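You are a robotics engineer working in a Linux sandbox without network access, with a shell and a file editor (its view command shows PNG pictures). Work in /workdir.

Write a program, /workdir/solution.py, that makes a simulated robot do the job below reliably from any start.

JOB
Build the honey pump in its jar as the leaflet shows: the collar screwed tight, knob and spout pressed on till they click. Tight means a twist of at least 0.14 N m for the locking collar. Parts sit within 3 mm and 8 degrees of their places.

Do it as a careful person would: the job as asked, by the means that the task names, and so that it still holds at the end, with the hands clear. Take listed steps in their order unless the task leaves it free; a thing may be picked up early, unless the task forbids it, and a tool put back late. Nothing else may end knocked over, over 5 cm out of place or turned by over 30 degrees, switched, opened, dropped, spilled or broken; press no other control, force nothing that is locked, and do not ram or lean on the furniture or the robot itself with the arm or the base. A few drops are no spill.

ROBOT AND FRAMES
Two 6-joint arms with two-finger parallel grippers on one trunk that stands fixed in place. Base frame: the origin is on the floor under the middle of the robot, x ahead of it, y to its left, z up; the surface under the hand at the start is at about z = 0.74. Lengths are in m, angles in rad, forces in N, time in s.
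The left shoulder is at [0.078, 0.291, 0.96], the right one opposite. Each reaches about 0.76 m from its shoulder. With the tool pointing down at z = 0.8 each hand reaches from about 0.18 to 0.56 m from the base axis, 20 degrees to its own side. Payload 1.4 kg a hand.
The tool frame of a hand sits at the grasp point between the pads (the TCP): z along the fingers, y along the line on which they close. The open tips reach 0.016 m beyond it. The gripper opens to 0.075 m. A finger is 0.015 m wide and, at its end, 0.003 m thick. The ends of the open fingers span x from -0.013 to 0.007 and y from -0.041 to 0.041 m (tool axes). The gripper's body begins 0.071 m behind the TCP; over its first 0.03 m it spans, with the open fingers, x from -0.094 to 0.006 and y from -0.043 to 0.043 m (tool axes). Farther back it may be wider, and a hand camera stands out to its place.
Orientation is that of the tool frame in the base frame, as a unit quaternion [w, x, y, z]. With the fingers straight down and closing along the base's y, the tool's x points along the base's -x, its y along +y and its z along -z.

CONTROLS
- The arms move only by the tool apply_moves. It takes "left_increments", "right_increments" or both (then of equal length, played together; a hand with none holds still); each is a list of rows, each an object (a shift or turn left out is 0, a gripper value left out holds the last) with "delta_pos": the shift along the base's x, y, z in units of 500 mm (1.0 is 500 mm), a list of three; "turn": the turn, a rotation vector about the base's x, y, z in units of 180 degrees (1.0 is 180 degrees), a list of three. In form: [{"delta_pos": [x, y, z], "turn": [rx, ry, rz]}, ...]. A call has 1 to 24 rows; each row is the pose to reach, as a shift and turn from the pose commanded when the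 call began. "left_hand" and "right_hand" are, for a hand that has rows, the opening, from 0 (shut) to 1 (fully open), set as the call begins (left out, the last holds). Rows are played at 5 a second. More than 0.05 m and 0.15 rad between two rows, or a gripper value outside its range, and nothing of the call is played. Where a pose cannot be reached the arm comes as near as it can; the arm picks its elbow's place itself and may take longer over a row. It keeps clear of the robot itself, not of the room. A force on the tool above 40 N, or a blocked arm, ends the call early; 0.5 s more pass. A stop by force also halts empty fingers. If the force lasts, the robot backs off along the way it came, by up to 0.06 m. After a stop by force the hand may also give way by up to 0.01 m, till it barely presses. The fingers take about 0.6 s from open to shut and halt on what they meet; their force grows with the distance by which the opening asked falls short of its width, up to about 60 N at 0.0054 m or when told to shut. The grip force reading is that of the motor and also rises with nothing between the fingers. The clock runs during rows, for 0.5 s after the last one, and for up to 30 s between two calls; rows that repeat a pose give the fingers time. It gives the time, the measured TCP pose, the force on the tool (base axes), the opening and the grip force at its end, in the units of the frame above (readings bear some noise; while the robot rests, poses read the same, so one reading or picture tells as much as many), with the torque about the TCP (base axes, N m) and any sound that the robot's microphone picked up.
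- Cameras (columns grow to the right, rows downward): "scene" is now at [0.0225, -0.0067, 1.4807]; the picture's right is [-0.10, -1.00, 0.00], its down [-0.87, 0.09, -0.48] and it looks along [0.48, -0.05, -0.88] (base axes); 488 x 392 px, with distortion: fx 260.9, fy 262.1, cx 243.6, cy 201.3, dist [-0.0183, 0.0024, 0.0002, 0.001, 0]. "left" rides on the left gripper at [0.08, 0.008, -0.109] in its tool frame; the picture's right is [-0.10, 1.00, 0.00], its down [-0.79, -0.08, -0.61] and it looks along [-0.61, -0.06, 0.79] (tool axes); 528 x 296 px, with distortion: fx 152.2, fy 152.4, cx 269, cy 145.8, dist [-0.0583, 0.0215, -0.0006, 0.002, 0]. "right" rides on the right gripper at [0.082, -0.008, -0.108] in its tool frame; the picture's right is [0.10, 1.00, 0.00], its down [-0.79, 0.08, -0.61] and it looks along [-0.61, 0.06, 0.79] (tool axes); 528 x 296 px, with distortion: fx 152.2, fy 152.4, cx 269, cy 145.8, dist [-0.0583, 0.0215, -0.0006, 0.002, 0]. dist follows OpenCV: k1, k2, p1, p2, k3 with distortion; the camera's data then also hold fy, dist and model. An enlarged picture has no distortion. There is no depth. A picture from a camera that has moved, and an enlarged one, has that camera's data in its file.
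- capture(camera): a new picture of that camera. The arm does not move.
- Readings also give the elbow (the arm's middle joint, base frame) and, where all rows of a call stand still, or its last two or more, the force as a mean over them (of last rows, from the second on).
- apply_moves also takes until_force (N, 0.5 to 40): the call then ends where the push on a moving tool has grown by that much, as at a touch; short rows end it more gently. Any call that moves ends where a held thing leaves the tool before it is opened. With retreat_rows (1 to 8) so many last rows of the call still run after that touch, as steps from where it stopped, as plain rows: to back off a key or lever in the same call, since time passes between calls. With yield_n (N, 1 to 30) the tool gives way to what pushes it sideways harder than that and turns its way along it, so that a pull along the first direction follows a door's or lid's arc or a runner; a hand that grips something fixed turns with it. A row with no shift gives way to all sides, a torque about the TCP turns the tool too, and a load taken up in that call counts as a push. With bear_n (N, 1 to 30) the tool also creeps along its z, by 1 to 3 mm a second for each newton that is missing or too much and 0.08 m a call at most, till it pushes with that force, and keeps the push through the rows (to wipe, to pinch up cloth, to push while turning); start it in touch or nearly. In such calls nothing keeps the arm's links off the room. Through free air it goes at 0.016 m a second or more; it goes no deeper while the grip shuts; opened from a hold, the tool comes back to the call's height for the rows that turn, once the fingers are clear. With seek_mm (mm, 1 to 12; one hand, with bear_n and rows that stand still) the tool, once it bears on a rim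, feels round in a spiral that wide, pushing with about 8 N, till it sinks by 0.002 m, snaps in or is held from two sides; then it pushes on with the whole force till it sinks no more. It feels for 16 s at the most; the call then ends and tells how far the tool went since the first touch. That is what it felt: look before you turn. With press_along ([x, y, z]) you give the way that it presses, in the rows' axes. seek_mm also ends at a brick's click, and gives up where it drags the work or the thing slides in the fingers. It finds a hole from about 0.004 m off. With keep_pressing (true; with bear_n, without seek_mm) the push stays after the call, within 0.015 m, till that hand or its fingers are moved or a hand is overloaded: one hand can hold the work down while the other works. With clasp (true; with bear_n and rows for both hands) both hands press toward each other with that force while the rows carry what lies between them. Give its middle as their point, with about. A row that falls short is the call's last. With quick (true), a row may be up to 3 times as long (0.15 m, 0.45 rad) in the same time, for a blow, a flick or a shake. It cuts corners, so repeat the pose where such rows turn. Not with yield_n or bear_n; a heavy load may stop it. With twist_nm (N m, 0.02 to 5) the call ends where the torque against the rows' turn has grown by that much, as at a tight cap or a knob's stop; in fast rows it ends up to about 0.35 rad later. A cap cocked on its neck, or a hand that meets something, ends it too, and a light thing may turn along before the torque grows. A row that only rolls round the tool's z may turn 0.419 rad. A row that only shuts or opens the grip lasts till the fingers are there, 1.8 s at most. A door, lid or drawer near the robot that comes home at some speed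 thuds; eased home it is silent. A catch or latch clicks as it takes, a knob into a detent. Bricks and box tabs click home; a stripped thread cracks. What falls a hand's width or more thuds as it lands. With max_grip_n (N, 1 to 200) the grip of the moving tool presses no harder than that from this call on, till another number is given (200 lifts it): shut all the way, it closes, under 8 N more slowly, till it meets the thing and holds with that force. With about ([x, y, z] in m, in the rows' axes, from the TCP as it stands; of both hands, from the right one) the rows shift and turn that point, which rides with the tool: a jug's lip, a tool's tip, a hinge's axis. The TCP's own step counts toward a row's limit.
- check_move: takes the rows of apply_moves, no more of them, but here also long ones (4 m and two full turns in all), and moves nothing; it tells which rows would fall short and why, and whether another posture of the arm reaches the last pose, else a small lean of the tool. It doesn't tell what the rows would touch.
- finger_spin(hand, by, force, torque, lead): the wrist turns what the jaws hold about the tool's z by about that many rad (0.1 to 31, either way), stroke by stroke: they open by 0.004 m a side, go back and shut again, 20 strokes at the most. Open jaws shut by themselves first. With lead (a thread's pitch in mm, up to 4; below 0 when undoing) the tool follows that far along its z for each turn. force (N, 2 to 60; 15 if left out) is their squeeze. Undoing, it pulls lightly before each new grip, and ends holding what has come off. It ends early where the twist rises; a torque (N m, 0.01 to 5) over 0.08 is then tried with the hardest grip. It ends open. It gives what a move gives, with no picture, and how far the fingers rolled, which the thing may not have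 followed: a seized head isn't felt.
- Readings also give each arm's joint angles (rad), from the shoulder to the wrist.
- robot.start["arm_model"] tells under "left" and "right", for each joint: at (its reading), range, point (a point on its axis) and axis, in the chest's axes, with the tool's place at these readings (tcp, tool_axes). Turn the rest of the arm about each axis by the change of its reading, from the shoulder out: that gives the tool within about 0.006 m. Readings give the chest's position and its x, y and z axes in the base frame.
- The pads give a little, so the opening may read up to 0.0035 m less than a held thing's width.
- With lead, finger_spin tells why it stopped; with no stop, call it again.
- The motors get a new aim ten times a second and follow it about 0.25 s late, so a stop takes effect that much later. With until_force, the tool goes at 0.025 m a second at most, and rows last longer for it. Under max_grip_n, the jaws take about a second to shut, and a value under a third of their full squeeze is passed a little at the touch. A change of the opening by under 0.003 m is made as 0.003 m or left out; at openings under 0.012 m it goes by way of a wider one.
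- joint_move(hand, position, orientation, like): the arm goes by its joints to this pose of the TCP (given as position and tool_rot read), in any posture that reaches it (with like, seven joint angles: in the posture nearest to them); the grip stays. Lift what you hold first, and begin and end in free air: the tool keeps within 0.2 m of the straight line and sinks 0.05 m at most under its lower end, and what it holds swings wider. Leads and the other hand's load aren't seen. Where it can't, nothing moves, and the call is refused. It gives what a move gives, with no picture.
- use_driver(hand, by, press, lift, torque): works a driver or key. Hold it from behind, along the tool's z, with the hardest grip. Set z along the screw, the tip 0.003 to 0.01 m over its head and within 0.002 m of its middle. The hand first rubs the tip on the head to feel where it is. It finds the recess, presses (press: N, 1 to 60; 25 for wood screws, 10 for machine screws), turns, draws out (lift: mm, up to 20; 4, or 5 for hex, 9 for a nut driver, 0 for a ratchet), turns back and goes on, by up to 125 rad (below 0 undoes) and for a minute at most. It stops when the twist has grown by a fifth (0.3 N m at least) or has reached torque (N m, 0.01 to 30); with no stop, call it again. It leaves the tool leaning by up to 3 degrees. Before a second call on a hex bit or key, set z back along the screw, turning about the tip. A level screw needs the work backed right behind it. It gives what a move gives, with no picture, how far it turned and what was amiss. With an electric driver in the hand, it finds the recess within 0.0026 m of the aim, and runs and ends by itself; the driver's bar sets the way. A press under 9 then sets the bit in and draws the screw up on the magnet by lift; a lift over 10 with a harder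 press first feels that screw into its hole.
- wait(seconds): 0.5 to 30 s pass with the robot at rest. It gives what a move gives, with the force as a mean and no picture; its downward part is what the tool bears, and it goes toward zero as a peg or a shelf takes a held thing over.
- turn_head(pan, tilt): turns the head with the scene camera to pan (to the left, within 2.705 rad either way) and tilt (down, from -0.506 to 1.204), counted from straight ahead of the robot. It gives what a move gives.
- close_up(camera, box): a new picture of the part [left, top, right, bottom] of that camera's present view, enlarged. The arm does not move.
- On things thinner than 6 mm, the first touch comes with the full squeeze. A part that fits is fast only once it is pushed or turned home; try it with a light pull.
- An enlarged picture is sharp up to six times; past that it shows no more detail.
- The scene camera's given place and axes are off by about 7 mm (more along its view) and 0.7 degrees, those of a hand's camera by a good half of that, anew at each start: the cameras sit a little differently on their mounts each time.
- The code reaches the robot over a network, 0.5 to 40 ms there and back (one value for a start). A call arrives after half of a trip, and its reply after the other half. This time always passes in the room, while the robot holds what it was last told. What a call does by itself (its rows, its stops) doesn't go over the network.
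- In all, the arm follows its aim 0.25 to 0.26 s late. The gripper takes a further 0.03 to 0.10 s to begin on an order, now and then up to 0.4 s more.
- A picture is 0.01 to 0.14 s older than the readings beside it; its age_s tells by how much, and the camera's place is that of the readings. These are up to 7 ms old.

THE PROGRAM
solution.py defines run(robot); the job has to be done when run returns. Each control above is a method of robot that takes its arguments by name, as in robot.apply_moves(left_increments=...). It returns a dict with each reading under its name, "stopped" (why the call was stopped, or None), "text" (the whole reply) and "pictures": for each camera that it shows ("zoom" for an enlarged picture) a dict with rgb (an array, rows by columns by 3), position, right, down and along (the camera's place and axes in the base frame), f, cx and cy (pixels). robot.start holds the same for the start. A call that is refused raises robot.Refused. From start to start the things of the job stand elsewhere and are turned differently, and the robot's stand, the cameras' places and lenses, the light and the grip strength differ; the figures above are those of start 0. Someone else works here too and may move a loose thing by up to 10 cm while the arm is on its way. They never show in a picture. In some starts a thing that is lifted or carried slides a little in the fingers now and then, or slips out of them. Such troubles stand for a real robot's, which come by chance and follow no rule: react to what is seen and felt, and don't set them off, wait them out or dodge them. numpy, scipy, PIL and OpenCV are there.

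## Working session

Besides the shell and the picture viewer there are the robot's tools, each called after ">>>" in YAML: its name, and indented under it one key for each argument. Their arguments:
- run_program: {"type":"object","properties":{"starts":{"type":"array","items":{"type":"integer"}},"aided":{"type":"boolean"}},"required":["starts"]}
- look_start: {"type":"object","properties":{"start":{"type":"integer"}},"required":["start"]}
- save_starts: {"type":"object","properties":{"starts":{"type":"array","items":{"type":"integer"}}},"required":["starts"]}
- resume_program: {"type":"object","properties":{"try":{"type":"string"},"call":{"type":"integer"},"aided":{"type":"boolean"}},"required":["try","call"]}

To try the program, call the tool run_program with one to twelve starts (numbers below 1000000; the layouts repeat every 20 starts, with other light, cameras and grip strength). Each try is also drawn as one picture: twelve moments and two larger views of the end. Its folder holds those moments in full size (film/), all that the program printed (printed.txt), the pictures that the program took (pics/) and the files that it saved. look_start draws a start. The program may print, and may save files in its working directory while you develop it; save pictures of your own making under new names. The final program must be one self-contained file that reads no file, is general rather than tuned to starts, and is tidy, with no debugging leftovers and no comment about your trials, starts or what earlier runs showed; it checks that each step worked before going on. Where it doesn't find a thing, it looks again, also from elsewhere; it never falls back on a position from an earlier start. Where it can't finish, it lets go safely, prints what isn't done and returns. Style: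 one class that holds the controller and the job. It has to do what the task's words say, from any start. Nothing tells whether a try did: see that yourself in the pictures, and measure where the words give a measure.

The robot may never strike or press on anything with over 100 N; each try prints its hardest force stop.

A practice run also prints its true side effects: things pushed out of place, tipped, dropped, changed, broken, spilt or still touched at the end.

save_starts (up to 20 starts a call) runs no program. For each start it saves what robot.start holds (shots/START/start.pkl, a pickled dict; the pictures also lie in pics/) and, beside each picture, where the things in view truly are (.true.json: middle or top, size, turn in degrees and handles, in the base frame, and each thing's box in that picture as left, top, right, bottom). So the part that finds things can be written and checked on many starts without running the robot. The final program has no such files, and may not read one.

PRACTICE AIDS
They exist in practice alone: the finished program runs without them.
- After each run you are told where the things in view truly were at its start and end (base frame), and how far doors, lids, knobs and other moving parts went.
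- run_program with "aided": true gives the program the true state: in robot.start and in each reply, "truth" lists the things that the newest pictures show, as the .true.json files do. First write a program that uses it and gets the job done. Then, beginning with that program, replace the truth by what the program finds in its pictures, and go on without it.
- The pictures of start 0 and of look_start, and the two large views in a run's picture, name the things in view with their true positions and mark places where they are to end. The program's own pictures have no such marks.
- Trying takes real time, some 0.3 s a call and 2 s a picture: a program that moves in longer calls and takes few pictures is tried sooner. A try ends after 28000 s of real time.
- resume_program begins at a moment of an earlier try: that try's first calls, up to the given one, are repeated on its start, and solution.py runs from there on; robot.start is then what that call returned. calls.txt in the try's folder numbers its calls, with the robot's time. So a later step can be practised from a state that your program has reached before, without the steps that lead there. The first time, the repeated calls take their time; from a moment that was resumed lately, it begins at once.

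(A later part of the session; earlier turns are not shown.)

```bash
cd /workdir && cat src/d_vision.py src/d_wfind.py
```

```text
# ---------------------------------------------------------------- seeing
# A node is a pose that a fit may change; a thing is a shape at the end of a chain of nodes.

def node(frame, shift=None, turn=None):
    """A pose, with its uncertainty along and about its own axes (none: it is held fixed)."""
    made = Record(pose=frame.copy(), prior=frame.copy(), weight=None)
    if shift is not None:
        made.weight = np.diag(1 / np.r_[np.ones(3) * shift, np.ones(3) * turn] ** 2)
    return made


def placed(chain):
    frame = np.eye(4)
    for link in chain:
        frame = frame @ link.pose
    return frame


def thing(name, form, *chain, margin=0.0):
    return Record(name=name, shape=form, chain=chain, margin=margin)


def told_camera(picture):
    axes = np.c_[picture["right"], picture["down"], picture["along"]]
    return pose(picture["position"], Rotation.from_matrix(axes).as_matrix())


def zoom_box(lens, point, radius):
    """The box of a camera's picture that holds a ball, which is given in the camera's frame."""
    size = np.array(lens["rgb"].shape[1::-1])
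    depth = max(point[2], 0.05)
    slope = np.clip(point[:2] / depth, -1.8, 1.8)
    bulge = np.polyval([lens["dist"][1], lens["dist"][0], 1], slope @ slope) if "dist" in lens else 1
    half = size * np.clip(lens["f"] * radius * length(point) / depth ** 2 / size[1], 1 / 12, 1 / 2)
    middle = np.clip(lens["f"] * bulge * slope + (lens["cx"], lens["cy"]), half, size - half)
    return np.r_[middle - half, middle + half].round().astype(int).tolist()


def make_view(picture):
    rgb = np.ascontiguousarray(picture["rgb"])
    focal = np.array([picture["f"], picture.get("fy", picture["f"])])
    centre = np.array([picture["cx"], picture["cy"]]) - 0.5
    if picture.get("dist") is not None:
        lens = np.array([[focal[0], 0, centre[0]], [0, focal[1], centre[1]], [0, 0, 1]])
        maps = cv2.initUndistortRectifyMap(lens, np.array(picture["dist"], float), None, lens,
                                           rgb.shape[1::-1], cv2.CV_32FC1)
        rgb = cv2.remap(rgb, *maps, cv2.INTER_CUBIC, borderMode=cv2.BORDER_REPLICATE)
    smooth = cv2.GaussianBlur(rgb.astype(np.float32), (0, 0), 0.6)
    across, down = (cv2.Scharr(smooth, -1, *way, scale=1 / 32) for way in ((1, 0), (0, 1)))
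    tensor = np.dstack([(across * across).mean(2), (across * down).mean(2), (down * down).mean(2)])
    tensor /= (cv2.GaussianBlur(smooth.mean(2), (0, 0), 1.5)[..., None] + 25) / 150
    grain = np.sqrt(np.percentile(tensor[..., 0] + tensor[..., 2], 30))
    told = told_camera(picture)
    return Record(rgb=rgb, focal=focal, centre=centre, size=np.array(rgb.shape[1::-1]), tensor=tensor,
                  faint=max(1.5, 2.5 * grain), told=told, chain=(node(told),), things=[])


def project(view, points):
    """Pixels of points that are given in the camera's own frame."""
    return points[..., :2] / np.maximum(points[..., 2:], 1e-4) * view.focal + view.centre


def span(planes, eye, rays, margin):
    """Where rays from the eye enter and leave a convex solid, in parts of their length."""
    rate = rays @ planes[:, :3].T
    cut = -(planes[:, :3] @ eye + planes[:, 3] + margin) / np.where(np.abs(rate) < 1e-12, 1e-12, rate)
    return np.where(rate < -1e-12, cut, -np.inf).max(1), np.where(rate < -1e-12, np.inf, cut).min(1)


def hidden(eye, points, things, margin=0.3 * MM, start=0.0):
    """Which points the things hide from the eye; the first stretch of each ray may be left out."""
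    blocked = np.zeros(len(points), bool)
    for other in (other for other in things if other.shape.opaque):
        back = inverse(placed(other.chain))
        origin = carry(back, eye)
        rays = carry(back, points) - origin
        lengths = (rays * rays).sum(1)
        for piece in other.shape.solids:
            way = piece.middle - origin
            near = np.flatnonzero(~blocked & (way @ way - (rays @ way) ** 2 / lengths < piece.reach ** 2))
            if len(near):
                enter, leave = span(piece.planes, origin, rays[near], margin)
                enter, leave = np.maximum(enter, start / np.sqrt(lengths[near])), np.minimum(leave, 1)
                hit = enter < leave
                for hole in piece.holes:
                    first, last = span(hole, origin, rays[near], -margin)
                    hit &= (first > enter) | (last < leave)
                blocked[near[hit]] = True
    return blocked


def contour(form, eye):
    """The points and tangents of a shape's outline, seen from a point in its own frame."""
    points, tangents, radii = form.edges[:, :3], form.edges[:, 3:6], form.edges[:, 6:]
    toward = eye - points
    toward -= tangents * (toward * tangents).sum(1, keepdims=True)
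    lean = np.minimum(radii / length(toward)[:, None], 1)
    toward = unit(toward)
    middle = points + radii * lean * toward
    aside = radii * np.sqrt(1 - lean ** 2) * np.cross(tangents, toward)
    round_ones = radii[:, 0] > 0
    return np.vstack([middle + aside, (middle - aside)[round_ones]]), np.vstack([tangents, tangents[round_ones]])


def outline(view, item, others):
    """The visible outline of a thing: points in the world, their pixels and normals."""
    camera, frame = placed(view.chain), placed(item.chain)
    points, tangents = contour(item.shape, carry(inverse(frame), camera[:3, 3]))
    points, tangents = carry(frame, points), tangents @ frame[:3, :3].T @ camera[:3, :3]
    local = carry(inverse(camera), points)
    pixels = project(view, local)
    along = tangents[:, :2] - local[:, :2] * tangents[:, 2:] / np.maximum(local[:, 2:], 1e-4)
    keep = np.flatnonzero((local[:, 2] > 0.02) & (pixels > 3).all(1) & (pixels < view.size - 4).all(1)
                          & (length(along) > 0.25))
    keep = keep[~hidden(camera[:3, 3], points[keep], others, start=50 * MM)]
    return points[keep], pixels[keep], unit(along[keep, ::-1] * (1, -1))


def edge_marks(view, pixels, normals, reach):
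    """Along each normal: the places (pixels) and worths (0 to 1) of the picture's edges."""
    steps = np.arange(-reach - 1, reach + 2, dtype=np.float32)
    grid = (pixels[:, None] + steps[:, None] * normals[:, None]).astype(np.float32)
    side = (normals[:, None, ::-1] * (1.3, -1.3)).astype(np.float32)
    tensor = sum(cv2.remap(view.tensor, grid + k * side, None, cv2.INTER_LINEAR) for k in (-1, 0, 1)) / 3
    nx, ny = normals[:, :1], normals[:, 1:]
    power = np.maximum(tensor[..., 0] * nx * nx + 2 * tensor[..., 1] * nx * ny + tensor[..., 2] * ny * ny, 0)
    aligned = power / (tensor[..., 0] + tensor[..., 2] + 1e-6)
    level = np.sqrt(power)
    before, here, after = level[:, :-2], level[:, 1:-1], level[:, 2:]
    worth = np.clip(1 - view.faint / (here + 1e-6), 0, 1) * np.clip(4 * aligned[:, 1:-1] - 2.6, 0, 1)
    worth *= (here >= before) & (here > after)
    places = steps[1:-1] + np.clip((before - after) / (2 * (before - 2 * here + after) - 1e-6), -0.5, 0.5)
    best = np.argsort(-worth / (1 + np.abs(places) / reach), axis=1)[:, :6]
    return np.take_along_axis(places, best, 1), np.take_along_axis(worth, best, 1)


def gather(views, free, slack, names):
    """For every outline point: how the free nodes move it, and the edges that lie near it."""
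    rows = []
    for view in views:
        camera = placed(view.chain)
        for item in view.things:
            moved = [(link, chain[:k + 1], sign) for chain, sign in ((item.chain, 1), (view.chain, -1))
                     for k, link in enumerate(chain) if id(link) in free
                     and not any(link is other for other in (view.chain if sign > 0 else item.chain))]
            if not moved or not len(item.shape.edges) or (names and item.name not in names):
                continue
            points, pixels, normals = outline(view, item, view.things)
            if len(points) < 4:
                continue
            local = carry(inverse(camera), points)
            scaled = normals * view.focal / local[:, 2:]
            pull = np.c_[scaled, -(scaled * local[:, :2]).sum(1) / local[:, 2]] @ camera[:3, :3].T
            slopes = np.zeros((len(points), 6 * len(free)))
            for link, chain, sign in moved:
                frame = placed(chain)
                way = sign * pull @ frame[:3, :3]
                column = 6 * free[id(link)]
                slopes[:, column:column + 6] = np.c_[way, np.cross(carry(inverse(frame), points), way)]
            spread = np.clip(slack * view.focal[0] / local[:, 2], 0.8, 14)
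            places, worths = edge_marks(view, pixels, normals, int(2 * spread.max()) + 3)
            rows.append((slopes, places, worths, spread, np.full(len(points), min(1, 60 / len(points)) ** 0.5)))
    return [np.concatenate(column) for column in zip(*rows)]


def fit(views, nodes, slacks=(2 * MM, 0.7 * MM, 0), names=None, hold=None):
    """Moves the nodes till the outlines lie on the pictures' edges; gives the information matrix."""
    free = {id(link): k for k, link in enumerate(nodes)}
    prior = np.zeros((6 * len(nodes),) * 2)
    for k, link in enumerate(nodes):
        prior[6 * k:6 * k + 6, 6 * k:6 * k + 6] = link.weight
    information = prior
    for slack in slacks:
        found = gather(views, free, slack, names)
        if not found:
            break
        slopes, places, worths, spread, share = found
        home = np.concatenate([twist(link.pose, link.prior) for link in nodes])
        step = np.zeros(len(home))
        for narrowing in (1, 1, 0.8, 0.8, 0.6, 0.6, 0.5, 0.5):
            width = np.maximum(spread * narrowing, 0.8)
            belief = worths * np.exp(-0.5 * ((places - (slopes @ step)[:, None]) / width[:, None]) ** 2)
            total = belief.sum(1)
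            weights = share * total / (total + 0.15) / (1.5 * width) ** 2
            information = prior + (slopes.T * weights) @ slopes
            aim = (belief * places).sum(1) / (total + 1e-9)
            step = np.linalg.solve(information, prior @ home + slopes.T @ (weights * aim))
        for k, link in enumerate(nodes):
            link.pose = twisted(link.pose, step[6 * k:6 * k + 6])
        if hold:
            hold()
    return information - prior


def agreement(views, name, tolerance=1.2):
    """The part of a thing's visible outline that lies on edges, and the number of its points."""
    hits = []
    for view in views:
        for item in view.things:
            if item.name == name:
                _, pixels, normals = outline(view, item, view.things)
                if len(pixels):
                    places, worths = edge_marks(view, pixels, normals, 3)
                    hits.append((np.minimum(2 * worths, 1) * np.exp(-0.5 * (places / tolerance) ** 2)).max(1))
    hits = np.concatenate(hits + [[]])
    return (hits.mean() if len(hits) else 0.0), len(hits)


def edge_distances(view, ignored=False):
    """For each of eight directions, every pixel's distance to the nearest edge that faces it."""
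    xx, xy, yy = np.moveaxis(view.tensor, 2, 0)
    level, facing = np.sqrt(xx + yy), 0.5 * np.arctan2(2 * xy, xx - yy)
    columns, rows = np.meshgrid(*[np.arange(n, dtype=np.float32) for n in view.size])
    ridge = (level > 1.8 * view.faint) > ignored
    for sign in (-1, 1):
        ridge &= level >= cv2.remap(level, columns + sign * np.cos(facing), rows + sign * np.sin(facing),
                                    cv2.INTER_LINEAR)
    return np.array([cv2.distanceTransform((~ridge | (np.cos(2 * facing - k * np.pi / 4) < 0.77)).astype(np.uint8),
                                           cv2.DIST_L2, 3) for k in range(8)])


def look_up(maps, pixels, normals):
    """The values of eight maps, one for each direction, at outline pixels (0 outside of the picture)."""
    bins = np.round(np.arctan2(normals[..., 1], normals[..., 0]) * (8 / np.pi)).astype(int) % 8
    size = maps.shape[:0:-1]
    spots = np.clip(pixels + 0.5, -1, size).astype(int)
    inside = (spots.min(-1) > 0) & (spots[..., 0] < size[0]) & (spots[..., 1] < size[1])
    return inside * maps[bins, inside * spots[..., 1], inside * spots[..., 0]]


def try_motions(view, motions, tolerance, names=None, most=120):
    """Scores motions of the named things, given in the world, by how their outlines meet edges."""
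    found = [outline(view, item, view.things) for item in view.things
             if len(item.shape.edges) and (not names or item.name in names)]
    found = [[column[thinned(len(column), most)] for column in columns] for columns in found]
    points, _, normals = map(np.concatenate, zip(*found))
    motions = inverse(placed(view.chain)) @ motions
    local = points @ motions[:, :3, :3].transpose(0, 2, 1) + motions[:, None, :3, 3]
    closeness = 1 / (1 + (edge_distances(view) / tolerance) ** 2)
    return look_up(closeness, project(view, local), normals).sum(1) / (len(points) + 1)


def clearance(frames, balls, things, enough=30 * MM):
    """For each frame: the least gap between the beads that it carries and the things, or some gap well below zero."""
    stack, middle = frames.reshape(-1, 4, 4), (balls[:, :3].min(0) + balls[:, :3].max(0)) / 2
    middles, reach = carry(stack, middle), (length(balls[:, :3] - middle) + balls[:, 3]).max()
    gaps = np.full(len(stack), enough)
    for item in things:
        back, radii = inverse(placed(item.chain)), balls[:, 3] + item.margin
        beyond = box_distance(item.shape, carry(back, middles)) - reach - item.margin
        near = np.flatnonzero((beyond < gaps) & (gaps > -10 * MM))
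        points = carry(back @ stack[near], balls[:, :3])
        rows, columns = np.nonzero(box_distance(item.shape, points) - radii < gaps[near, None])
        points, rows, radii = points[rows, columns], near[rows], radii[columns]
        for piece in item.shape.solids if len(rows) else ():
            outside = box_distance(piece, points)
            close = outside - radii < gaps[rows]
            spots = np.c_[points[close], np.ones(close.sum())]
            gap = np.maximum((piece.planes @ spots.T).max(0), outside[close])
            for hole in piece.holes:
                gap = np.maximum(gap, -(hole @ spots.T).max(0))
            np.minimum.at(gaps, rows[close], gap - radii[close])
    return gaps.reshape(frames.shape[:-2])


def box_distance(form, points):
    """How far points are outside of the box that holds a shape or a solid."""
    x, y, z = (np.abs(points[..., k] - form.middle[k]) - form.half[k] for k in range(3))
    return np.maximum(np.maximum(x, y), z)


def colours(view, points):
    """The picture's colours at points in the world (black outside of it)."""
    pixels = project(view, carry(inverse(placed(view.chain)), points.reshape(-1, 3))).astype(np.float32)
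    return cv2.remap(view.rgb, pixels.reshape(len(points), -1, 2), None, cv2.INTER_LINEAR).reshape(points.shape)


def board_guesses(view):
    """Poses of the kit, in the base frame, at which the board covers the blue and its edges meet those of the blue."""
    cell, height = 5 * MM, TABLE_HEIGHT + BOARD_THICK * MM
    xs, ys = steps(-0.1, 1.1, cell), steps(-0.8, 0.8, cell)
    red, green, blue = colours(view, grid(xs, ys, [height]).reshape(len(xs), len(ys), 3)).astype(np.float32).T
    bluish = np.float32((blue - red > 0.12 * (red + green + blue + 30)) & (blue > green)).T
    offsets = grid(steps(-0.36, 0.36, cell), steps(-0.36, 0.36, cell), [0])
    found = []
    for yaw in steps(-45, 45, 3) * DEG:
        x, y, _ = (offsets @ rot(yaw * Z)).T / MM
        inward = np.min([x - BOARD_X[0], BOARD_X[1] - x, y - BOARD_Y[0], BOARD_Y[1] - y], 0)
        weights = np.select([inward > 30, inward > 0, inward > -30], [1, 2, -1]).reshape(145, 145)
        cover = cv2.filter2D(bluish, -1, np.float32(weights / weights.clip(0).sum()))
        row, column = np.unravel_index(cover.argmax(), cover.shape)
        found.append((cover.max(), pose((xs[row], ys[column], height), rot(yaw * Z))))
    return [frame for cover, frame in sorted(found, key=lambda item: -item[0])[:3] if cover > 0.15]


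def lock_on(views, link, motions, slack):
    """Places a camera's node from afar: tries its motions, and refines the best few by the kit's edges."""
    start, best = link.pose, (-1.0, link.pose)
    scores = sum(try_motions(view, start @ inverse(start @ motions), 2.5, LANDMARKS) for view in views)
    for k in np.argsort(-scores)[:4]:
        link.pose = start @ motions[k]
        fit(views, [link], slack * np.array([1, 0.6, 0.35, 0.2, 0]), LANDMARKS)
        best = max(best, (kit_agreement(views), link.pose), key=lambda item: item[0])
    link.pose = best[1]
    return best[0]


def kit_agreement(views):
    shares, counts = np.transpose([agreement(views, name) for name in LANDMARKS])
    return shares @ np.minimum(counts, 60) / max(np.minimum(counts, 60).sum(), 100)


# ---------------------------------------------------------------- finding loose parts

SEARCH_AREA = grid(steps(-230, 230, 5), steps(-340, 330, 5), [0]) * MM
SEARCH_AREA = SEARCH_AREA[clearance(pose(SEARCH_AREA), beads([Z], 8), [thing("", KEEP_OUT), thing("", JAR)]) > 0]


def ground(points):
    """The height of the board or the table under points."""
    x, y = points[..., 0] / MM, points[..., 1] / MM
    return -BOARD_THICK * MM * ((np.abs(x - np.mean(BOARD_X)) > np.ptp(BOARD_X) / 2 - 2) | (np.abs(y) > BOARD_Y[1] - 2))


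def on_pump(frame):
    """Whether a part in this pose is in the jar or over it."""
    return (np.abs(frame[..., :2, 3]) < (44 * MM, 70 * MM)).all(-1)


def headroom(form, frames):
    """How far a shape in these poses is above the board, and how far above the table beside it."""
    points = np.vstack([form.edges[form.edges[:, 6] == 0, :3], form.corners])
    points = carry(frames.astype(np.float32), points[thinned(len(points), 173)]).astype(np.float32)
    floor = ground(points)
    return np.array([np.where(side, points[..., 2] - floor, 1).min(-1) for side in (floor == 0, floor < 0)])


def leveller(part, frames):
    """The turns that bring a part from these poses to the nearest way in which it lies on a flat top."""
    up = frames[..., 2, :3]
    if part.round:
        nearest = part.ups[np.abs(np.arccos(up[..., 2:].clip(-1, 1)) - np.arccos(part.ups[:, 2])).argmin(-1)]
        nearest = nearest * Z + unit(up * (1, 1, 0)) * nearest[..., :1]
    else:
        nearest = part.ups[(up @ part.ups.T).argmax(-1)]
    return pose(part.shape.middle, swing(up, nearest)) @ pose(-part.shape.middle)


def steadiness(part, frames):
    """1 for poses in which a part lies flat or leans across the board's edge, 0 for those in which it can't rest."""
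    room = np.abs(headroom(part.shape, frames))
    lean = length(rotvec(leveller(part, frames)[..., :3, :3]))
    return 1 / (1 + np.minimum(room.max(0) / (3 * MM), lean / (5 * DEG) + room.min(0) / (3 * MM)) ** 2)


def lay_flat(part, frames):
    frames = frames @ inverse(leveller(part, frames))
    frames[..., 2, 3] -= headroom(part.shape, frames).min(0)
    return frames


def sketches(form, count=40):
    """A shape's visible outline, thinned out, from each of many sides."""
    if not hasattr(form, "sides"):
        height, turn = np.linspace(-0.995, 0.995, 200), 2.39996 * np.arange(200)
        form.sides = np.c_[np.sqrt(1 - height ** 2)[:, None] * np.c_[np.cos(turn), np.sin(turn)], height]
        form.sketches = []
        for eye in form.middle + 0.45 * form.sides:
            points, tangents = contour(form, eye)
            seen = np.flatnonzero(~hidden(eye, points, [thing("", form)]))
            form.sketches.append(np.c_[points, tangents][seen[np.linspace(0, len(seen) - 1, count).astype(int)]])
        form.sketches = np.array(form.sketches, np.float32)
    return form.sides, form.sketches


def tints(view):
    """Where the picture is red, where yellow and where neither of these nor green."""
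    red, green, blue = np.moveaxis(cv2.GaussianBlur(view.rgb, (0, 0), 1).astype(np.float32) + 8, 2, 0)
    masks = {"red": (red > 1.9 * green) & (red > 1.9 * blue), "yellow": (green > 1.6 * blue) & (red > 0.9 * green)}
    masks["plain"] = ~(masks["red"] | masks["yellow"] | (green > 1.15 * np.maximum(red, blue)))
    masks["red"] |= (cv2.dilate(np.uint8(masks["red"]), np.ones((25, 25))) > 0) & (red + green + blue < 150)
    return masks


def clues(view):
    """What a view shows beyond the things that are known: its other edges, and which pixels those things cover."""
    back = inverse(placed(view.chain))
    covered, explained = np.zeros((2, *view.size[::-1]), np.uint8)
    scale = view.focal[0] * MM / length(back[:3, 3])
    for item in view.things:
        _, pixels, normals = outline(view, item, view.things)
        for pixel, along in zip(pixels, normals[:, ::-1] * (3.5, -3.5) * scale):
            cv2.line(explained, *np.int32([pixel - along, pixel + along]).tolist(), 1, 3)
        for piece in item.shape.solids if item.name not in ("board", "table", "room") else ():
            corners = carry(back @ placed(item.chain), piece.corners)
            hull = cv2.convexHull(np.int32(project(view, corners[corners[:, 2] > 0.03]).clip(-3000, 3000)))
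            if hull is not None and (piece.reach > 12 * MM or item.name != "stands"):
                for mask in [covered] if item.name == "jar" else [covered, explained]:
                    cv2.fillConvexPoly(mask, hull, 1)
    return Record(view=view, back=back, scale=scale, distances=edge_distances(view, explained > 0), tints=tints(view),
                  covered=cv2.erode(covered, np.ones((3, 3))) > 0)


def evidence(clue, tint, tolerance):
    """Eight maps of how much an outline pixel speaks for a part of this tint."""
    blur = max(tolerance * clue.scale, 1.0)
    close = 1 / (1 + (clue.distances / np.float32(blur)) ** 2)
    tinted = cv2.dilate(np.uint8(clue.tints[tint]), np.ones((2 * int(blur) + 3,) * 2)) > 0
    worth = np.where(tinted, close - 0.5 * close.mean(0) + (-0.2 if tint == "plain" else 0.1), -0.25)
    return worth * ~clue.covered


def weigh(form, frames, clue, maps):
    """How much a view speaks for each of these poses of a shape."""
    frames = (clue.back @ frames).astype(np.float32)
    middles = carry(frames, form.middle)
    off = np.abs(project(clue.view, middles) - clue.view.size / 2) - clue.view.size / 2
    seen = np.flatnonzero(off.max(1) < form.reach / MM * clue.scale / 2)
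    sides, library = sketches(form)
    sketch = library[(-(middles[seen, None] @ frames[seen, :3, :3])[:, 0] @ sides.T).argmax(1)]
    turned = frames[seen, :3, :3].swapaxes(1, 2)
    local, tangents = sketch[..., :3] @ turned + frames[seen, None, :3, 3], sketch[..., 3:] @ turned
    along = tangents[..., :2] - local[..., :2] * (tangents[..., 2:] / local[..., 2:])
    scores = np.zeros(len(frames))
    scores[seen] = look_up(maps, project(clue.view, local), along[..., ::-1] * np.float32((1, -1))).mean(1)
    return scores


def busy_places(found, tint, area):
    """The places on the board and around it at which nearly all views show something of this tint."""
    places = area + np.outer(ground(area) + 10 * MM, Z)
    votes = np.zeros((2, len(places)))
    for clue in found:
        size = 2 * int(12 * clue.scale) + 1
        marks = (clue.distances.min(0) < 1) & (cv2.dilate(np.uint8(clue.tints[tint]), np.ones((3, 3))) > 0)
        busy = cv2.blur(np.float32(marks), (size, size)) * size > 0.8
        states = np.broadcast_to(np.where(clue.covered, 0, 2 - busy), (8,) + busy.shape)
        state = look_up(states, project(clue.view, carry(clue.back, places)), places)
        votes += state == 1, state == 2
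    return places[votes[0] > 3 * votes[1]]


def likely_poses(part, found, chance, area=SEARCH_AREA):
    """A few poses of a part that the views speak for, bred from random ones on the ground."""
    places, form, count = busy_places(found, part.tint, area), part.shape, part.tries
    if not len(places):
        return []
    places = chance.choice(places, count) + chance.normal(0, 3 * MM, (count, 3))
    at_edge = np.ptp(ground(places[:, None] + hoop(form.reach, 0, count=8)), axis=1) > 0
    leans = chance.normal(0, 0.35, (count, 3)) * np.outer(chance.random(count) < 0.05 + 0.5 * at_edge, (1, 1, 0))
    frames = (pose(places, rot(leans)) @ spin(Z, chance.uniform(0, 2 * np.pi, count))
              @ pose(rotation=swing(chance.choice(part.ups, count), Z))
              @ chance.choice(part.symmetries, count) @ pose(-form.middle))
    frames[:, 2, 3] -= headroom(form, frames).min(0)
    for tolerance in 3 + form.reach / 0.025, 4, 3.2, 2.5, 2, 1.5, 1.2:
        scores = sum(weigh(form, frames, clue, evidence(clue, part.tint, tolerance)) for clue in found)
        order = np.argsort(-scores)[:2000]
        frames = frames[order]
        frames = frames[np.argsort(-scores[order] * (tolerance + steadiness(part, frames)))]
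        kinds = np.c_[carry(frames, form.middle)[:, :2] / 0.01, frames[:, :3, 2] / 0.4, frames[:, :3, 1] / 0.4]
        kinds = kinds[:, :5 if part.round else 8].round()
        best = frames[np.sort(np.unique(kinds, axis=0, return_index=True)[1])[:int(12 * tolerance ** 2)]]
        spread = 0.5 * tolerance * MM * np.array([1, 1, 1] + [2 / form.reach] * 2 + [(2 + 9 * part.round) / form.reach])
        changes = chance.normal(0, spread * chance.uniform(0.3, 1.5, (4000, 1)))
        frames = twisted(np.resize(best, (4000, 4, 4)) @ pose(form.middle), changes) @ pose(-form.middle)
        frames[:2000] = lay_flat(part, frames[:2000])
        frames[2000:3600, 2, 3] -= headroom(form, frames[2000:3600]).min(0)
        frames[-len(best):] = best
    return list(best[:4])


def fit_part(part, link, views, slacks=(1.5 * MM, 0.8 * MM, 0)):
    """Fits a loose part to the views; one that lies nearly flat is taken to lie flat."""
    def hold():
        if "ball" in part.name:
            link.pose = pose(link.pose[:3, 3])
        flat = lay_flat(part, link.pose)
        if length(twist(flat, link.pose) / np.repeat([4 * MM, 0.2 * MM / part.shape.reach + 6 * DEG], 3)) < 1:
            link.pose = flat
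    return fit(views, [link], slacks, [part.name], hold)


def showing(views, part, *chain):
    """The same views, with a part taken to be at the end of this chain, or with none, left out."""
    added = [thing(part.name, part.shape, *chain)] if chain else []
    return [Record(**{**vars(view), "things": [item for item in view.things if item.name != part.name] + added})
            for view in views]


def knob_likeness(view, frame):
    """How well red fills the knob's outline and ends there; seen from below, it has to show its dark hole."""
    camera, corners = placed(view.chain), carry(frame, SHAPES["knob"].corners)
    middle = carry(frame, SHAPES["knob"].middle)
    rim = corners[cv2.convexHull(np.float32(project(view, carry(inverse(camera), corners))), returnPoints=False)[:, 0]]
    rim = rim[~hidden(camera[:3, 3], rim, view.things, start=50 * MM)]
    if not len(rim):
        return 0.0
    red, green, _ = np.moveaxis(colours(view, middle + np.multiply.outer((0.88, 1.12), rim - middle)), 2, 0)
    inside, outside = red > 1.5 * green
    hole, face = colours(view, carry(frame, np.array([hoop(2.5, 0), hoop(12, 0)]) * MM))[..., 0].mean(1)
    holeless = unit(camera[:3, 3] - middle) @ frame[:3, 2] < -0.3 and hole > 0.75 * face
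    return (inside & ~outside).mean() * (0.2 if holeless else 1)


def support(part, frame, clue):
    """How much a view speaks for a pose of a part."""
    score = weigh(part.shape, frame[None], clue, evidence(clue, part.tint, 1.2))[0]
    if score > 0 and "ball" in part.name:
        red, _, blue = colours(clue.view, frame[None, :3, 3])[0]
        return score * (red > 0.65 * blue)
    return score * knob_likeness(clue.view, frame) ** 2 if score > 0 and part.name == "knob" else score


def best_fit(part, frames, found):
    """The best fitting node for a part from these poses on, and how much views from several places speak for it."""
    best = -1.0, None
    if part.name == "knob" and len(frames):
        frames = [*frames, lay_flat(part, pose(carry(frames[0], part.shape.middle)))]
    for frame in frames:
        link = node(frame, 3 * MM, 5 * DEG)
        fit_part(part, link, showing([clue.view for clue in found], part, link))
        places = {}
        for clue in found:
            places.setdefault(id(clue.view.chain[0]), []).append(support(part, link.pose, clue))
        scores = np.sort([max(each, key=abs) for each in places.values()])
        score = (scores.sum() - 0.5 * scores[-1]) * (0.6 + 0.4 * steadiness(part, link.pose))
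        astray = length((SEARCH_AREA - carry(link.pose, part.shape.middle))[:, :2]).min() > 8 * MM
        if not astray and not on_pump(pose(carry(link.pose, part.shape.corners))).any():
            best = max(best, (score, link), key=lambda item: item[0])
    return best
```

```bash
cd /workdir && cat src/e_arm.py src/f_grips.py
```

```text
# ---------------------------------------------------------------- the arms

SIDES = {"left": 1, "right": -1}
JOINT_AXES = np.array([Z, Y, Y, Y, Z, X])
JOINT_SEATS = pose(MM * np.array([(0, 0, 0), (20, 0, 0), (0, 0, 264), (245, 0, 60), (74, 0, 0), (0, 0, 0)]))
JOINT_SEATS[2] = JOINT_SEATS[2] @ spin(Y, -np.pi / 2)
TOOL_SEAT = pose((0.1663, 0, -0.044), rot(Y * np.pi / 2))
JOINT_LOW = np.array([-2.0, -1.5, 0.45, -1.51, -1.51, -2.04])
JOINT_HIGH = np.array([2.0, 2.0, 2.9, 1.51, 1.51, 2.04])
LINK_MASSES = (1, (0, 0, 0.13), 1.4), (2, (0.13, 0, 0.05), 1.0), (3, (0.06, 0, 0.02), 0.45), (5, (0.057, 0, 0), 1.0)
STIFFNESS = np.array([80, 80, 80, 12, 12, 12])
FRICTION_LAG = np.array([4, 15, 11, 10, 8, 6]) * 1e-3
SAG = np.array([0, -2, -3, 1, 0, 0]) * 1e-3
BACKLASH = 0.002
FULL_OPENING = 0.075
TRUNK = shape(solid(grid((-60, 162), (-412, 412), (835, 895))), solid(drum([(30, 890), (30, 1500)], (-35, 0))))

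# What the readings don't tell of an arm, in rows of six: the place of its foot, the seat of its tool,
# and for each joint its zero, its give under load, its backlash and what is left over.
FLAW_MEAN = np.ravel([[0.007, 0, -0.006, 0, -0.021, 0], [0] * 6, [0] * 6,
                      [0, 0.001, 0, 0.0045, 0.006, 0], [BACKLASH] * 6, [0] * 6])
FLAW_SPREAD = np.ravel([[0.02, 0.02, 0.008, 0.008, 0.01, 0.016], [0.001] * 3 + [0.007] * 3,
                        [0.012, 0.014, 0.014, 0.05, 0.05, 0.05], [1e-4, 0.001, 0.0015, 0.004, 0.006, 0.001],
                        [0.0007] * 6, [0.001, 0.001, 0.001, 0.002, 0.002, 0.002]])


def links(angles):
    """The frames of the six joints and of the tool, from the arm's foot."""
    frames = [np.eye(4)]
    for k in range(6):
        frames.append(frames[-1] @ JOINT_SEATS[k] @ spin(JOINT_AXES[k], angles[..., k]))
    return np.stack(frames[1:] + [frames[-1] @ TOOL_SEAT], -3)


def tool_at(angles):
    return links(angles)[..., 6, :, :]


def joint_angles(tools):
    """The joint angles that bring the tool to these poses; out of reach, the elbow is left straight."""
    wrist = carry(tools, (-0.044, 0, -0.1663))
    heading = np.arctan2(wrist[..., 1], wrist[..., 0])
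    axes = rot(np.multiply.outer(-heading, Z)) @ tools[..., :3, :3]
    pitch = (np.arctan2(-axes[..., 2, 2], axes[..., 0, 2]) + np.pi / 2) % (2 * np.pi) - np.pi / 2
    yaw = np.arcsin(np.clip(axes[..., 1, 2], -1, 1))
    roll = np.arctan2(np.sin(pitch) * axes[..., 0, 1] + np.cos(pitch) * axes[..., 2, 1],
                      (axes[..., 1, 1] + 1e-12) / np.maximum(np.cos(yaw), 1e-6))
    out = length(wrist[..., :2]) - 0.02 - 0.074 * np.cos(pitch)
    up = wrist[..., 2] + 0.074 * np.sin(pitch)
    upper, fore = 0.264, np.hypot(0.245, 0.06)
    bend = np.arccos(np.clip((out ** 2 + up ** 2 - upper ** 2 - fore ** 2) / (2 * upper * fore), -1, 1))
    shoulder = np.arctan2(out, up) - np.arctan2(fore * np.sin(bend), upper + fore * np.cos(bend))
    elbow = bend + np.arctan2(0.06, 0.245)
    return np.stack([heading, shoulder, elbow, pitch - shoulder - elbow + np.pi / 2, yaw, roll], -1)


def leeway(angles):
    """How far the nearest joint is from the end of its range."""
    return np.minimum(angles - JOINT_LOW, JOINT_HIGH - angles).min(-1)


def levers(frames, point):
    """How a point moves with each joint."""
    axes = np.einsum("kij,kj->ki", frames[:6, :3, :3], JOINT_AXES)
    return np.cross(axes, point - frames[:6, :3, 3])


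def burden(arm):
    """The downward force on the tool: the weight of what it holds, less the push that it exerts."""
    return (arm.part.weight if arm.part else 0.0) - arm.push


def yielding(arm, angles):
    """How far the aim has to lie beyond these angles for the soft joints to hold them."""
    frames = links(angles)
    return SAG + levers(frames, frames[6, :3, 3])[:, 2] * burden(arm) / STIFFNESS


def joint_errors(arm, angles, flaws):
    frames = links(angles)
    load = -burden(arm) * levers(frames, frames[6, :3, 3])[:, 2]
    for k, at, mass in LINK_MASSES:
        load -= 9.81 * mass * levers(frames, carry(frames[k], at))[:, 2] * (np.arange(6) <= k)
    flank = np.clip(arm.flank + load / 0.04, -1, 1)
    return np.einsum("...kj,kj->...j", flaws[..., 2:, :], [np.ones(6), load, flank, np.ones(6)])


def true_links(arm, angles, flaws=None):
    """Where the links truly are, in the kit's frame, when the motors read these angles."""
    flaws = arm.flaws if flaws is None else flaws
    flaws = flaws.reshape(flaws.shape[:-1] + (6, 6))
    errors = joint_errors(arm, angles if angles.ndim == 1 else angles[len(angles) // 2], flaws)
    frames = twisted(arm.foot, flaws[..., :1, :]) @ links(angles + errors)
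    frames[..., 6, :, :] = twisted(frames[..., 6, :, :], flaws[..., 1, :])
    return frames


def motor_angles(arm, tools):
    """The readings at which the tool truly has these poses; exact for one, near enough for a stack."""
    flaws = arm.flaws.reshape(6, 6)
    true = joint_angles(inverse(twisted(arm.foot, flaws[0])) @ tools @ inverse(twisted(np.eye(4), flaws[1])))
    angles = true - joint_errors(arm, arm.angles, flaws)
    for _ in range(2 * (tools.ndim == 2)):
        angles = true - joint_errors(arm, angles, flaws)
    return angles


def tool_doubt(arm):
    """The tool's pose as reckoned, its slopes against the arm's flaws, and its covariance."""
    tools = true_links(arm, arm.angles, arm.flaws + 1e-5 * np.eye(37, 36, -1))[:, 6]
    slopes = twist(tools[0], tools[1:]).T / 1e-5
    return tools[0], slopes, slopes @ arm.doubt @ slopes.T


def learn_flaws(arm, seen, information):
    """A Kalman update of the arm's flaws from a fit that placed the tool."""
    reckoned, slopes, doubt = tool_doubt(arm)
    gain = arm.doubt @ slopes.T @ np.linalg.inv(doubt)
    arm.flaws = arm.flaws + gain @ twist(reckoned, seen)
    arm.doubt = arm.doubt - gain @ (doubt - np.linalg.inv(np.linalg.inv(doubt) + information)) @ gain.T


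def note_travel(arm, angles):
    """Takes in a new reading: backlash changes sides, and what was only locally true fades."""
    travel, arm.angles = angles - arm.angles, angles
    arm.flank = np.clip(arm.flank - travel / BACKLASH, -1, 1)
    kept = np.r_[np.ones(30), np.exp(-np.abs(travel) / 0.2 - 0.02)]
    arm.flaws = arm.flaws * kept
    arm.doubt = arm.doubt * np.outer(kept, kept) + np.diag((1 - kept ** 2) * FLAW_SPREAD ** 2)


def row_aims(start, end, pace):
    """Joint aims from one to another, no farther apart than a row may be."""
    tools = tool_at(np.linspace(start, end, 9))
    hops = twist(tools[:-1], tools[1:])
    count = 8 * max(length(hops[:, :3]).max() / 0.04, length(hops[:, 3:]).max() / 0.13, np.abs(end - start).max() / 1.2)
    return list(np.linspace(start, end, 2 + int(count / pace))[1:])


def tool_pose(position, heading, tilt, roll=0.0):
    """A tool that leans from straight down toward a heading."""
    return pose(position) @ spin(Z, heading) @ spin(Y, np.pi - np.asarray(tilt)) @ spin(Z, roll)


# A finger, level by level from its tip: z, x of the near and of the far edge, and thickness.
FINGER = np.array([(16, 5.4, -3, 3), (8, 6.2, -12.3, 3.9), (-14, 8.3, -26.7, 6.4), (-26, 9.4, -34.5, 10),
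                   (-40, 10.8, -43.6, 14.4), (-56, 12.3, -56, 19), (-71, 12.3, -80, 20)])


def finger_shape(side):
    levels = [[(x, side * y, z) for y in (0, thick) for x in (near, far)] for z, near, far, thick in FINGER]
    inner_near, inner_far, outer_near, _ = np.swapaxes(levels, 0, 1)
    lines = inner_near[:6], inner_far[:5], outer_near[:6], [outer_near[0], inner_near[0], inner_far[0]]
    return shape(*[edge(line, 0, 1.5) for line in lines], *[solid(a + b) for a, b in zip(levels, levels[1:])])


def finger_beads(side):
    rows = []
    for z, count in (14.2, 2), (9, 3), (2, 4), (-6, 4), (-14, 4), (-24, 4), (-36, 4), (-50, 4), (-62, 5):
        near, far, thick = (np.interp(-z, -FINGER[:, 0], column) for column in FINGER.T[1:])
        across = np.linspace(near - thick / 2, far + thick / 2, count)
        spare = max(-z / 12, 0)
        rows.append(beads(grid(across, [side * (thick / 2 + spare)], [z]), thick / 2 + spare))
    return np.vstack(rows)


FINGER_SHAPES = {side: finger_shape(side) for side in (-1, 1)}
FINGER_BEADS = {side: finger_beads(side) for side in (-1, 1)}
PALM = shape(solid(grid((-92, 12), (-46, 46), (-84, -58))), solid(grid((-100, -70), (-16, 16), (-116, -84))),
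             solid(drum([(31, -84), (31, -175)], (-44, 0))), solid(grid((-20, 80), (-12, 12), (-128, -112))),
             solid(grid((73, 103), (-19, 19), (-131, -101))))
PALM_BEADS = np.vstack([beads(grid((-1, -22, -43, -64, -84), (-36, -12, 12, 36), [-71]), 13),
                        beads(grid([-44], [0], (-108, -140, -170)), 33), beads([(-86, 0, -100)], 20),
                        beads(grid((0, 22, 44, 66), [0], [-120]), 8), beads(grid([88], (-7, 7), [-116]), 14.5)])
LIMBS = {1: ([(0, 0, 70), (0, 0, 264)], 42), 2: ([(0, 0, 0), (50, 0, 58), (245, 0, 60)], 38),
         3: ([(74, 0, -30), (74, 0, 100)], 42)}
LIMB_SHAPES = {k: shape(*pipe(path, radius).solids) for k, (path, radius) in LIMBS.items()}
LIMB_BEADS = {k: edge(path, radius, 45)[:, (0, 1, 2, 6)] for k, (path, radius) in LIMBS.items()}


def resting_postures(arm, eye):
    """Postures with the arm out of the way; first come those that hide least of the table from an eye."""
    table = grid(steps(0.3, 0.7, 0.04), steps(-0.4, 0.3, 0.04), [TABLE_HEIGHT])

    def screening(angles):
        frames = arm.shoulder @ links(angles)
        limbs = [thing("limb", form, node(frames[k])) for k, form in {**LIMB_SHAPES, 6: PALM}.items()]
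        return hidden(eye, table, limbs, -15 * MM).sum() // 10
    return sorted([np.array([arm.side * heading, *bends, 0, 0]) for bends in ((0.06, 1.55, 1.38), (-0.5, 1.2, 1.3))
                   for heading in (0.8, 0.4, 1.2, 1.6)], key=screening)


# ---------------------------------------------------------------- the parts and the ways to hold them

SPARE = 14 * MM
RELEASE = 8 * MM
APPROACH = 45 * MM
HOVER = 24 * MM
LIFT = 45 * MM
CELL = 4 * MM
DETOUR = 4.0
ATTEMPTS = 8
TIGHT = 0.32
SKEWS = np.vstack([0 * Z, *[hoop(angle * DEG, 0, count=8)[1:, (0, 2, 1)] for angle in (14, 25)]])
SQUAT = "collar", "ring", "knob"
# The rounds of a search: the line of sight that is wanted, and the places at which the left hand looks.
BESIDE_JAR, BEHIND_JAR = [(-0.13, 0.11, 0.02), (0.08, 0.11, 0.02)], [(0.09, 0.035, 0.015), (0.09, -0.035, 0.015)]
ROUNDS = (-Z, BESIDE_JAR), (-Z, BEHIND_JAR), *[(unit(gaze), BESIDE_JAR) for gaze in (X - Z, Y - Z, -Y - Z)]


def finger_room(tools, openings, things):
    return np.min([clearance(tools @ pose(np.multiply.outer(side * openings / 2, Y)), FINGER_BEADS[side], things)
                   for side in (-1, 1)], 0)


def hand_room(tools, openings, things):
    """The least gap between a hand and things; the palm has to keep farther off than the fingers."""
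    palm = clearance(tools, PALM_BEADS, things, 36 * MM)
    return np.minimum(finger_room(tools, openings, things), np.clip(palm / 3, palm - 6 * MM, palm))


def limb_room(frames, things):
    return np.min([clearance(frames[:, k], balls, things) for k, balls in LIMB_BEADS.items()], 0)


def footprint(things, reach):
    """A map of what things cover, seen from above, that reaches so many cells from the origin."""
    covered = np.zeros((2 * reach + 1,) * 2, np.uint8)
    for item in things:
        for piece in item.shape.solids:
            cells = np.round(carry(placed(item.chain), piece.corners)[:, 1::-1] / CELL + reach).astype(np.int32)
            cv2.fillConvexPoly(covered, cv2.convexHull(cells), 1)
    return covered


def grips(points, axes, width, depths=(4, 8, 12), cost=0.0, aside=-2):
    """Tool poses in a part's frame that close along the axes on the points (mm), with widths and costs."""
    seats = pose(np.array(points)[:, None] * MM, swing(Y, np.array(axes, float))).reshape(-1, 1, 1, 4, 4)
    tools = seats @ spin(Y, steps(0, 352, 7.5) * DEG)[:, None] @ pose(-grid([aside], [0], depths) * MM)
    costs = np.resize(cost + (np.array(depths) / 15) ** 2, tools.size // 16)
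    return tools.reshape(-1, 4, 4), np.full(len(costs), width * MM), costs


def fitting(item, tools, openings, ways):
    """Which grips the open fingers can slide into along these ways without touching the part itself."""
    return np.min([hand_room(pose(-back * MM * ways) @ tools, openings, [item]) for back in (0, 8, 16, 28)], 0) > 2 * MM


def kit_part(name, ups, tries, *ways, tint="plain", force=60, weight=0.0, steady=2, turns=True, flips=False, tees=()):
    """A part of the pump, which may be alike when turned or flipped.

    Ups are its directions that may point up as it lies; the first few are steady enough for setting it down.
    """
    form = SHAPES[name.split()[-1]]
    symmetries = spin(Z, steps(0, 345, 15) * DEG if turns else [0.0])
    if flips:
        symmetries = np.vstack([symmetries, pose(2 * form.middle, rot(np.pi * X)) @ symmetries])
    tools, widths, costs = map(np.concatenate, zip(*ways))
    item = thing(name, form)
    free = (hand_room(tools, widths + 3 * MM, [item]) > 1 * MM) & fitting(item, tools, widths + SPARE, tools[:, :3, 2])
    points = np.vstack([form.corners, form.edges[form.edges[:, 6] == 0, :3]])
    homes = [pose(np.r_[tee, 14] * MM) for tee in tees]
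    return Record(name=name, shape=form, ups=unit(ups), rests=unit(ups[:steady]), tries=tries, tint=tint, force=force,
                  weight=weight, round=turns, symmetries=symmetries,
                  grips=Record(tools=tools[free], widths=widths[free], costs=costs[free]),
                  beads=beads(points[thinned(len(points), 97)] / MM, 0), homes=homes, chain=tuple(map(node, homes)),
                  views=[], tried=[], guesses=[], over_pump=False, done=False)


def kit_parts():
    """The parts in the leaflet's order."""
    around, upright = hoop(1, 0, count=24)[1:], hoop(1, 0, count=12)[1:, ::-1]
    return [
        kit_part("body", [Z, X, -X], 40000, grips([(*BARREL, 100)], around, 31.6, (2, 8)),
                 grips([(*OUTLET, 90)], around, 24.5, (2, 8), 0.4), grips([(*BARREL, 55)], [Y, -Y], 31.6, (2, 8)),
                 weight=3.8, steady=3, turns=False),
        *[kit_part(name, [Z], 3000, grips([(0, 0, 0)], [Y], 16, (9, 11.5), aside=0.5), force=10, tees=[tee])
          for name, tee in zip(("first ball", "second ball"), TEES)],
        kit_part("spring", [Z, X, -Z], 20000, grips(grid([0], [0], (7, 14, 27.5)), [Y], 22), force=15, flips=True),
        kit_part("plunger", [Z, X - 0.09 * Z, Z], 10000, grips(grid([0], [0], (58, 72)), [Y], 9.7),
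                 grips(grid([0], [0], (30, 44)), [Y], 9.7, (8, 12), 0.3),
                 grips([(0, 0, 6.5)], [Y], 22.5, (8, 12), 0.3)),
        kit_part("lid", [Z], 15000, grips(grid([38.2], (-12, 0, 12), [19]), [X, -X], 9.5),
                 grips(grid([38.2], [0], (17, 23)), [Y, -Y], 48.8, (4, 8, 11, 13), 0.3), weight=1.0, turns=False),
        kit_part("collar", [Z, X, Z, -Z], 20000, grips(grid([0], [0], (14, 19)), [Y], 42.3)),
        kit_part("ring", [Z, X, -Z], 3000, grips(grid([0], [0], (5.5, 7.5)), [Y], 23.6, (8, 11, 13.5)),
                 tint="yellow", force=25, flips=True),
        kit_part("knob", [Z, X, -Z], 4000, grips(grid([0], [0], (6, 9)), [Y], 38, (8, 11, 13)),
                 grips([(0, 0, 13)], [Y], 38, (8, 11, 13), 0.5), tint="red"),
        kit_part("spout", [(x, side, z) for x, z in ((0, -0.27), (0.15, 0.27)) for side in (-1, 1)], 60000,
                 grips([(0, 0, 8)], around, 25, (6, 11)),
                 grips([(-1, 0, 25)], [Y, -Y], 10.6, (6, 11)),
                 grips(grid((-28, -50), [0], [35.7]), upright, 10.6, (8, 12), 1.0), turns=False)]
```

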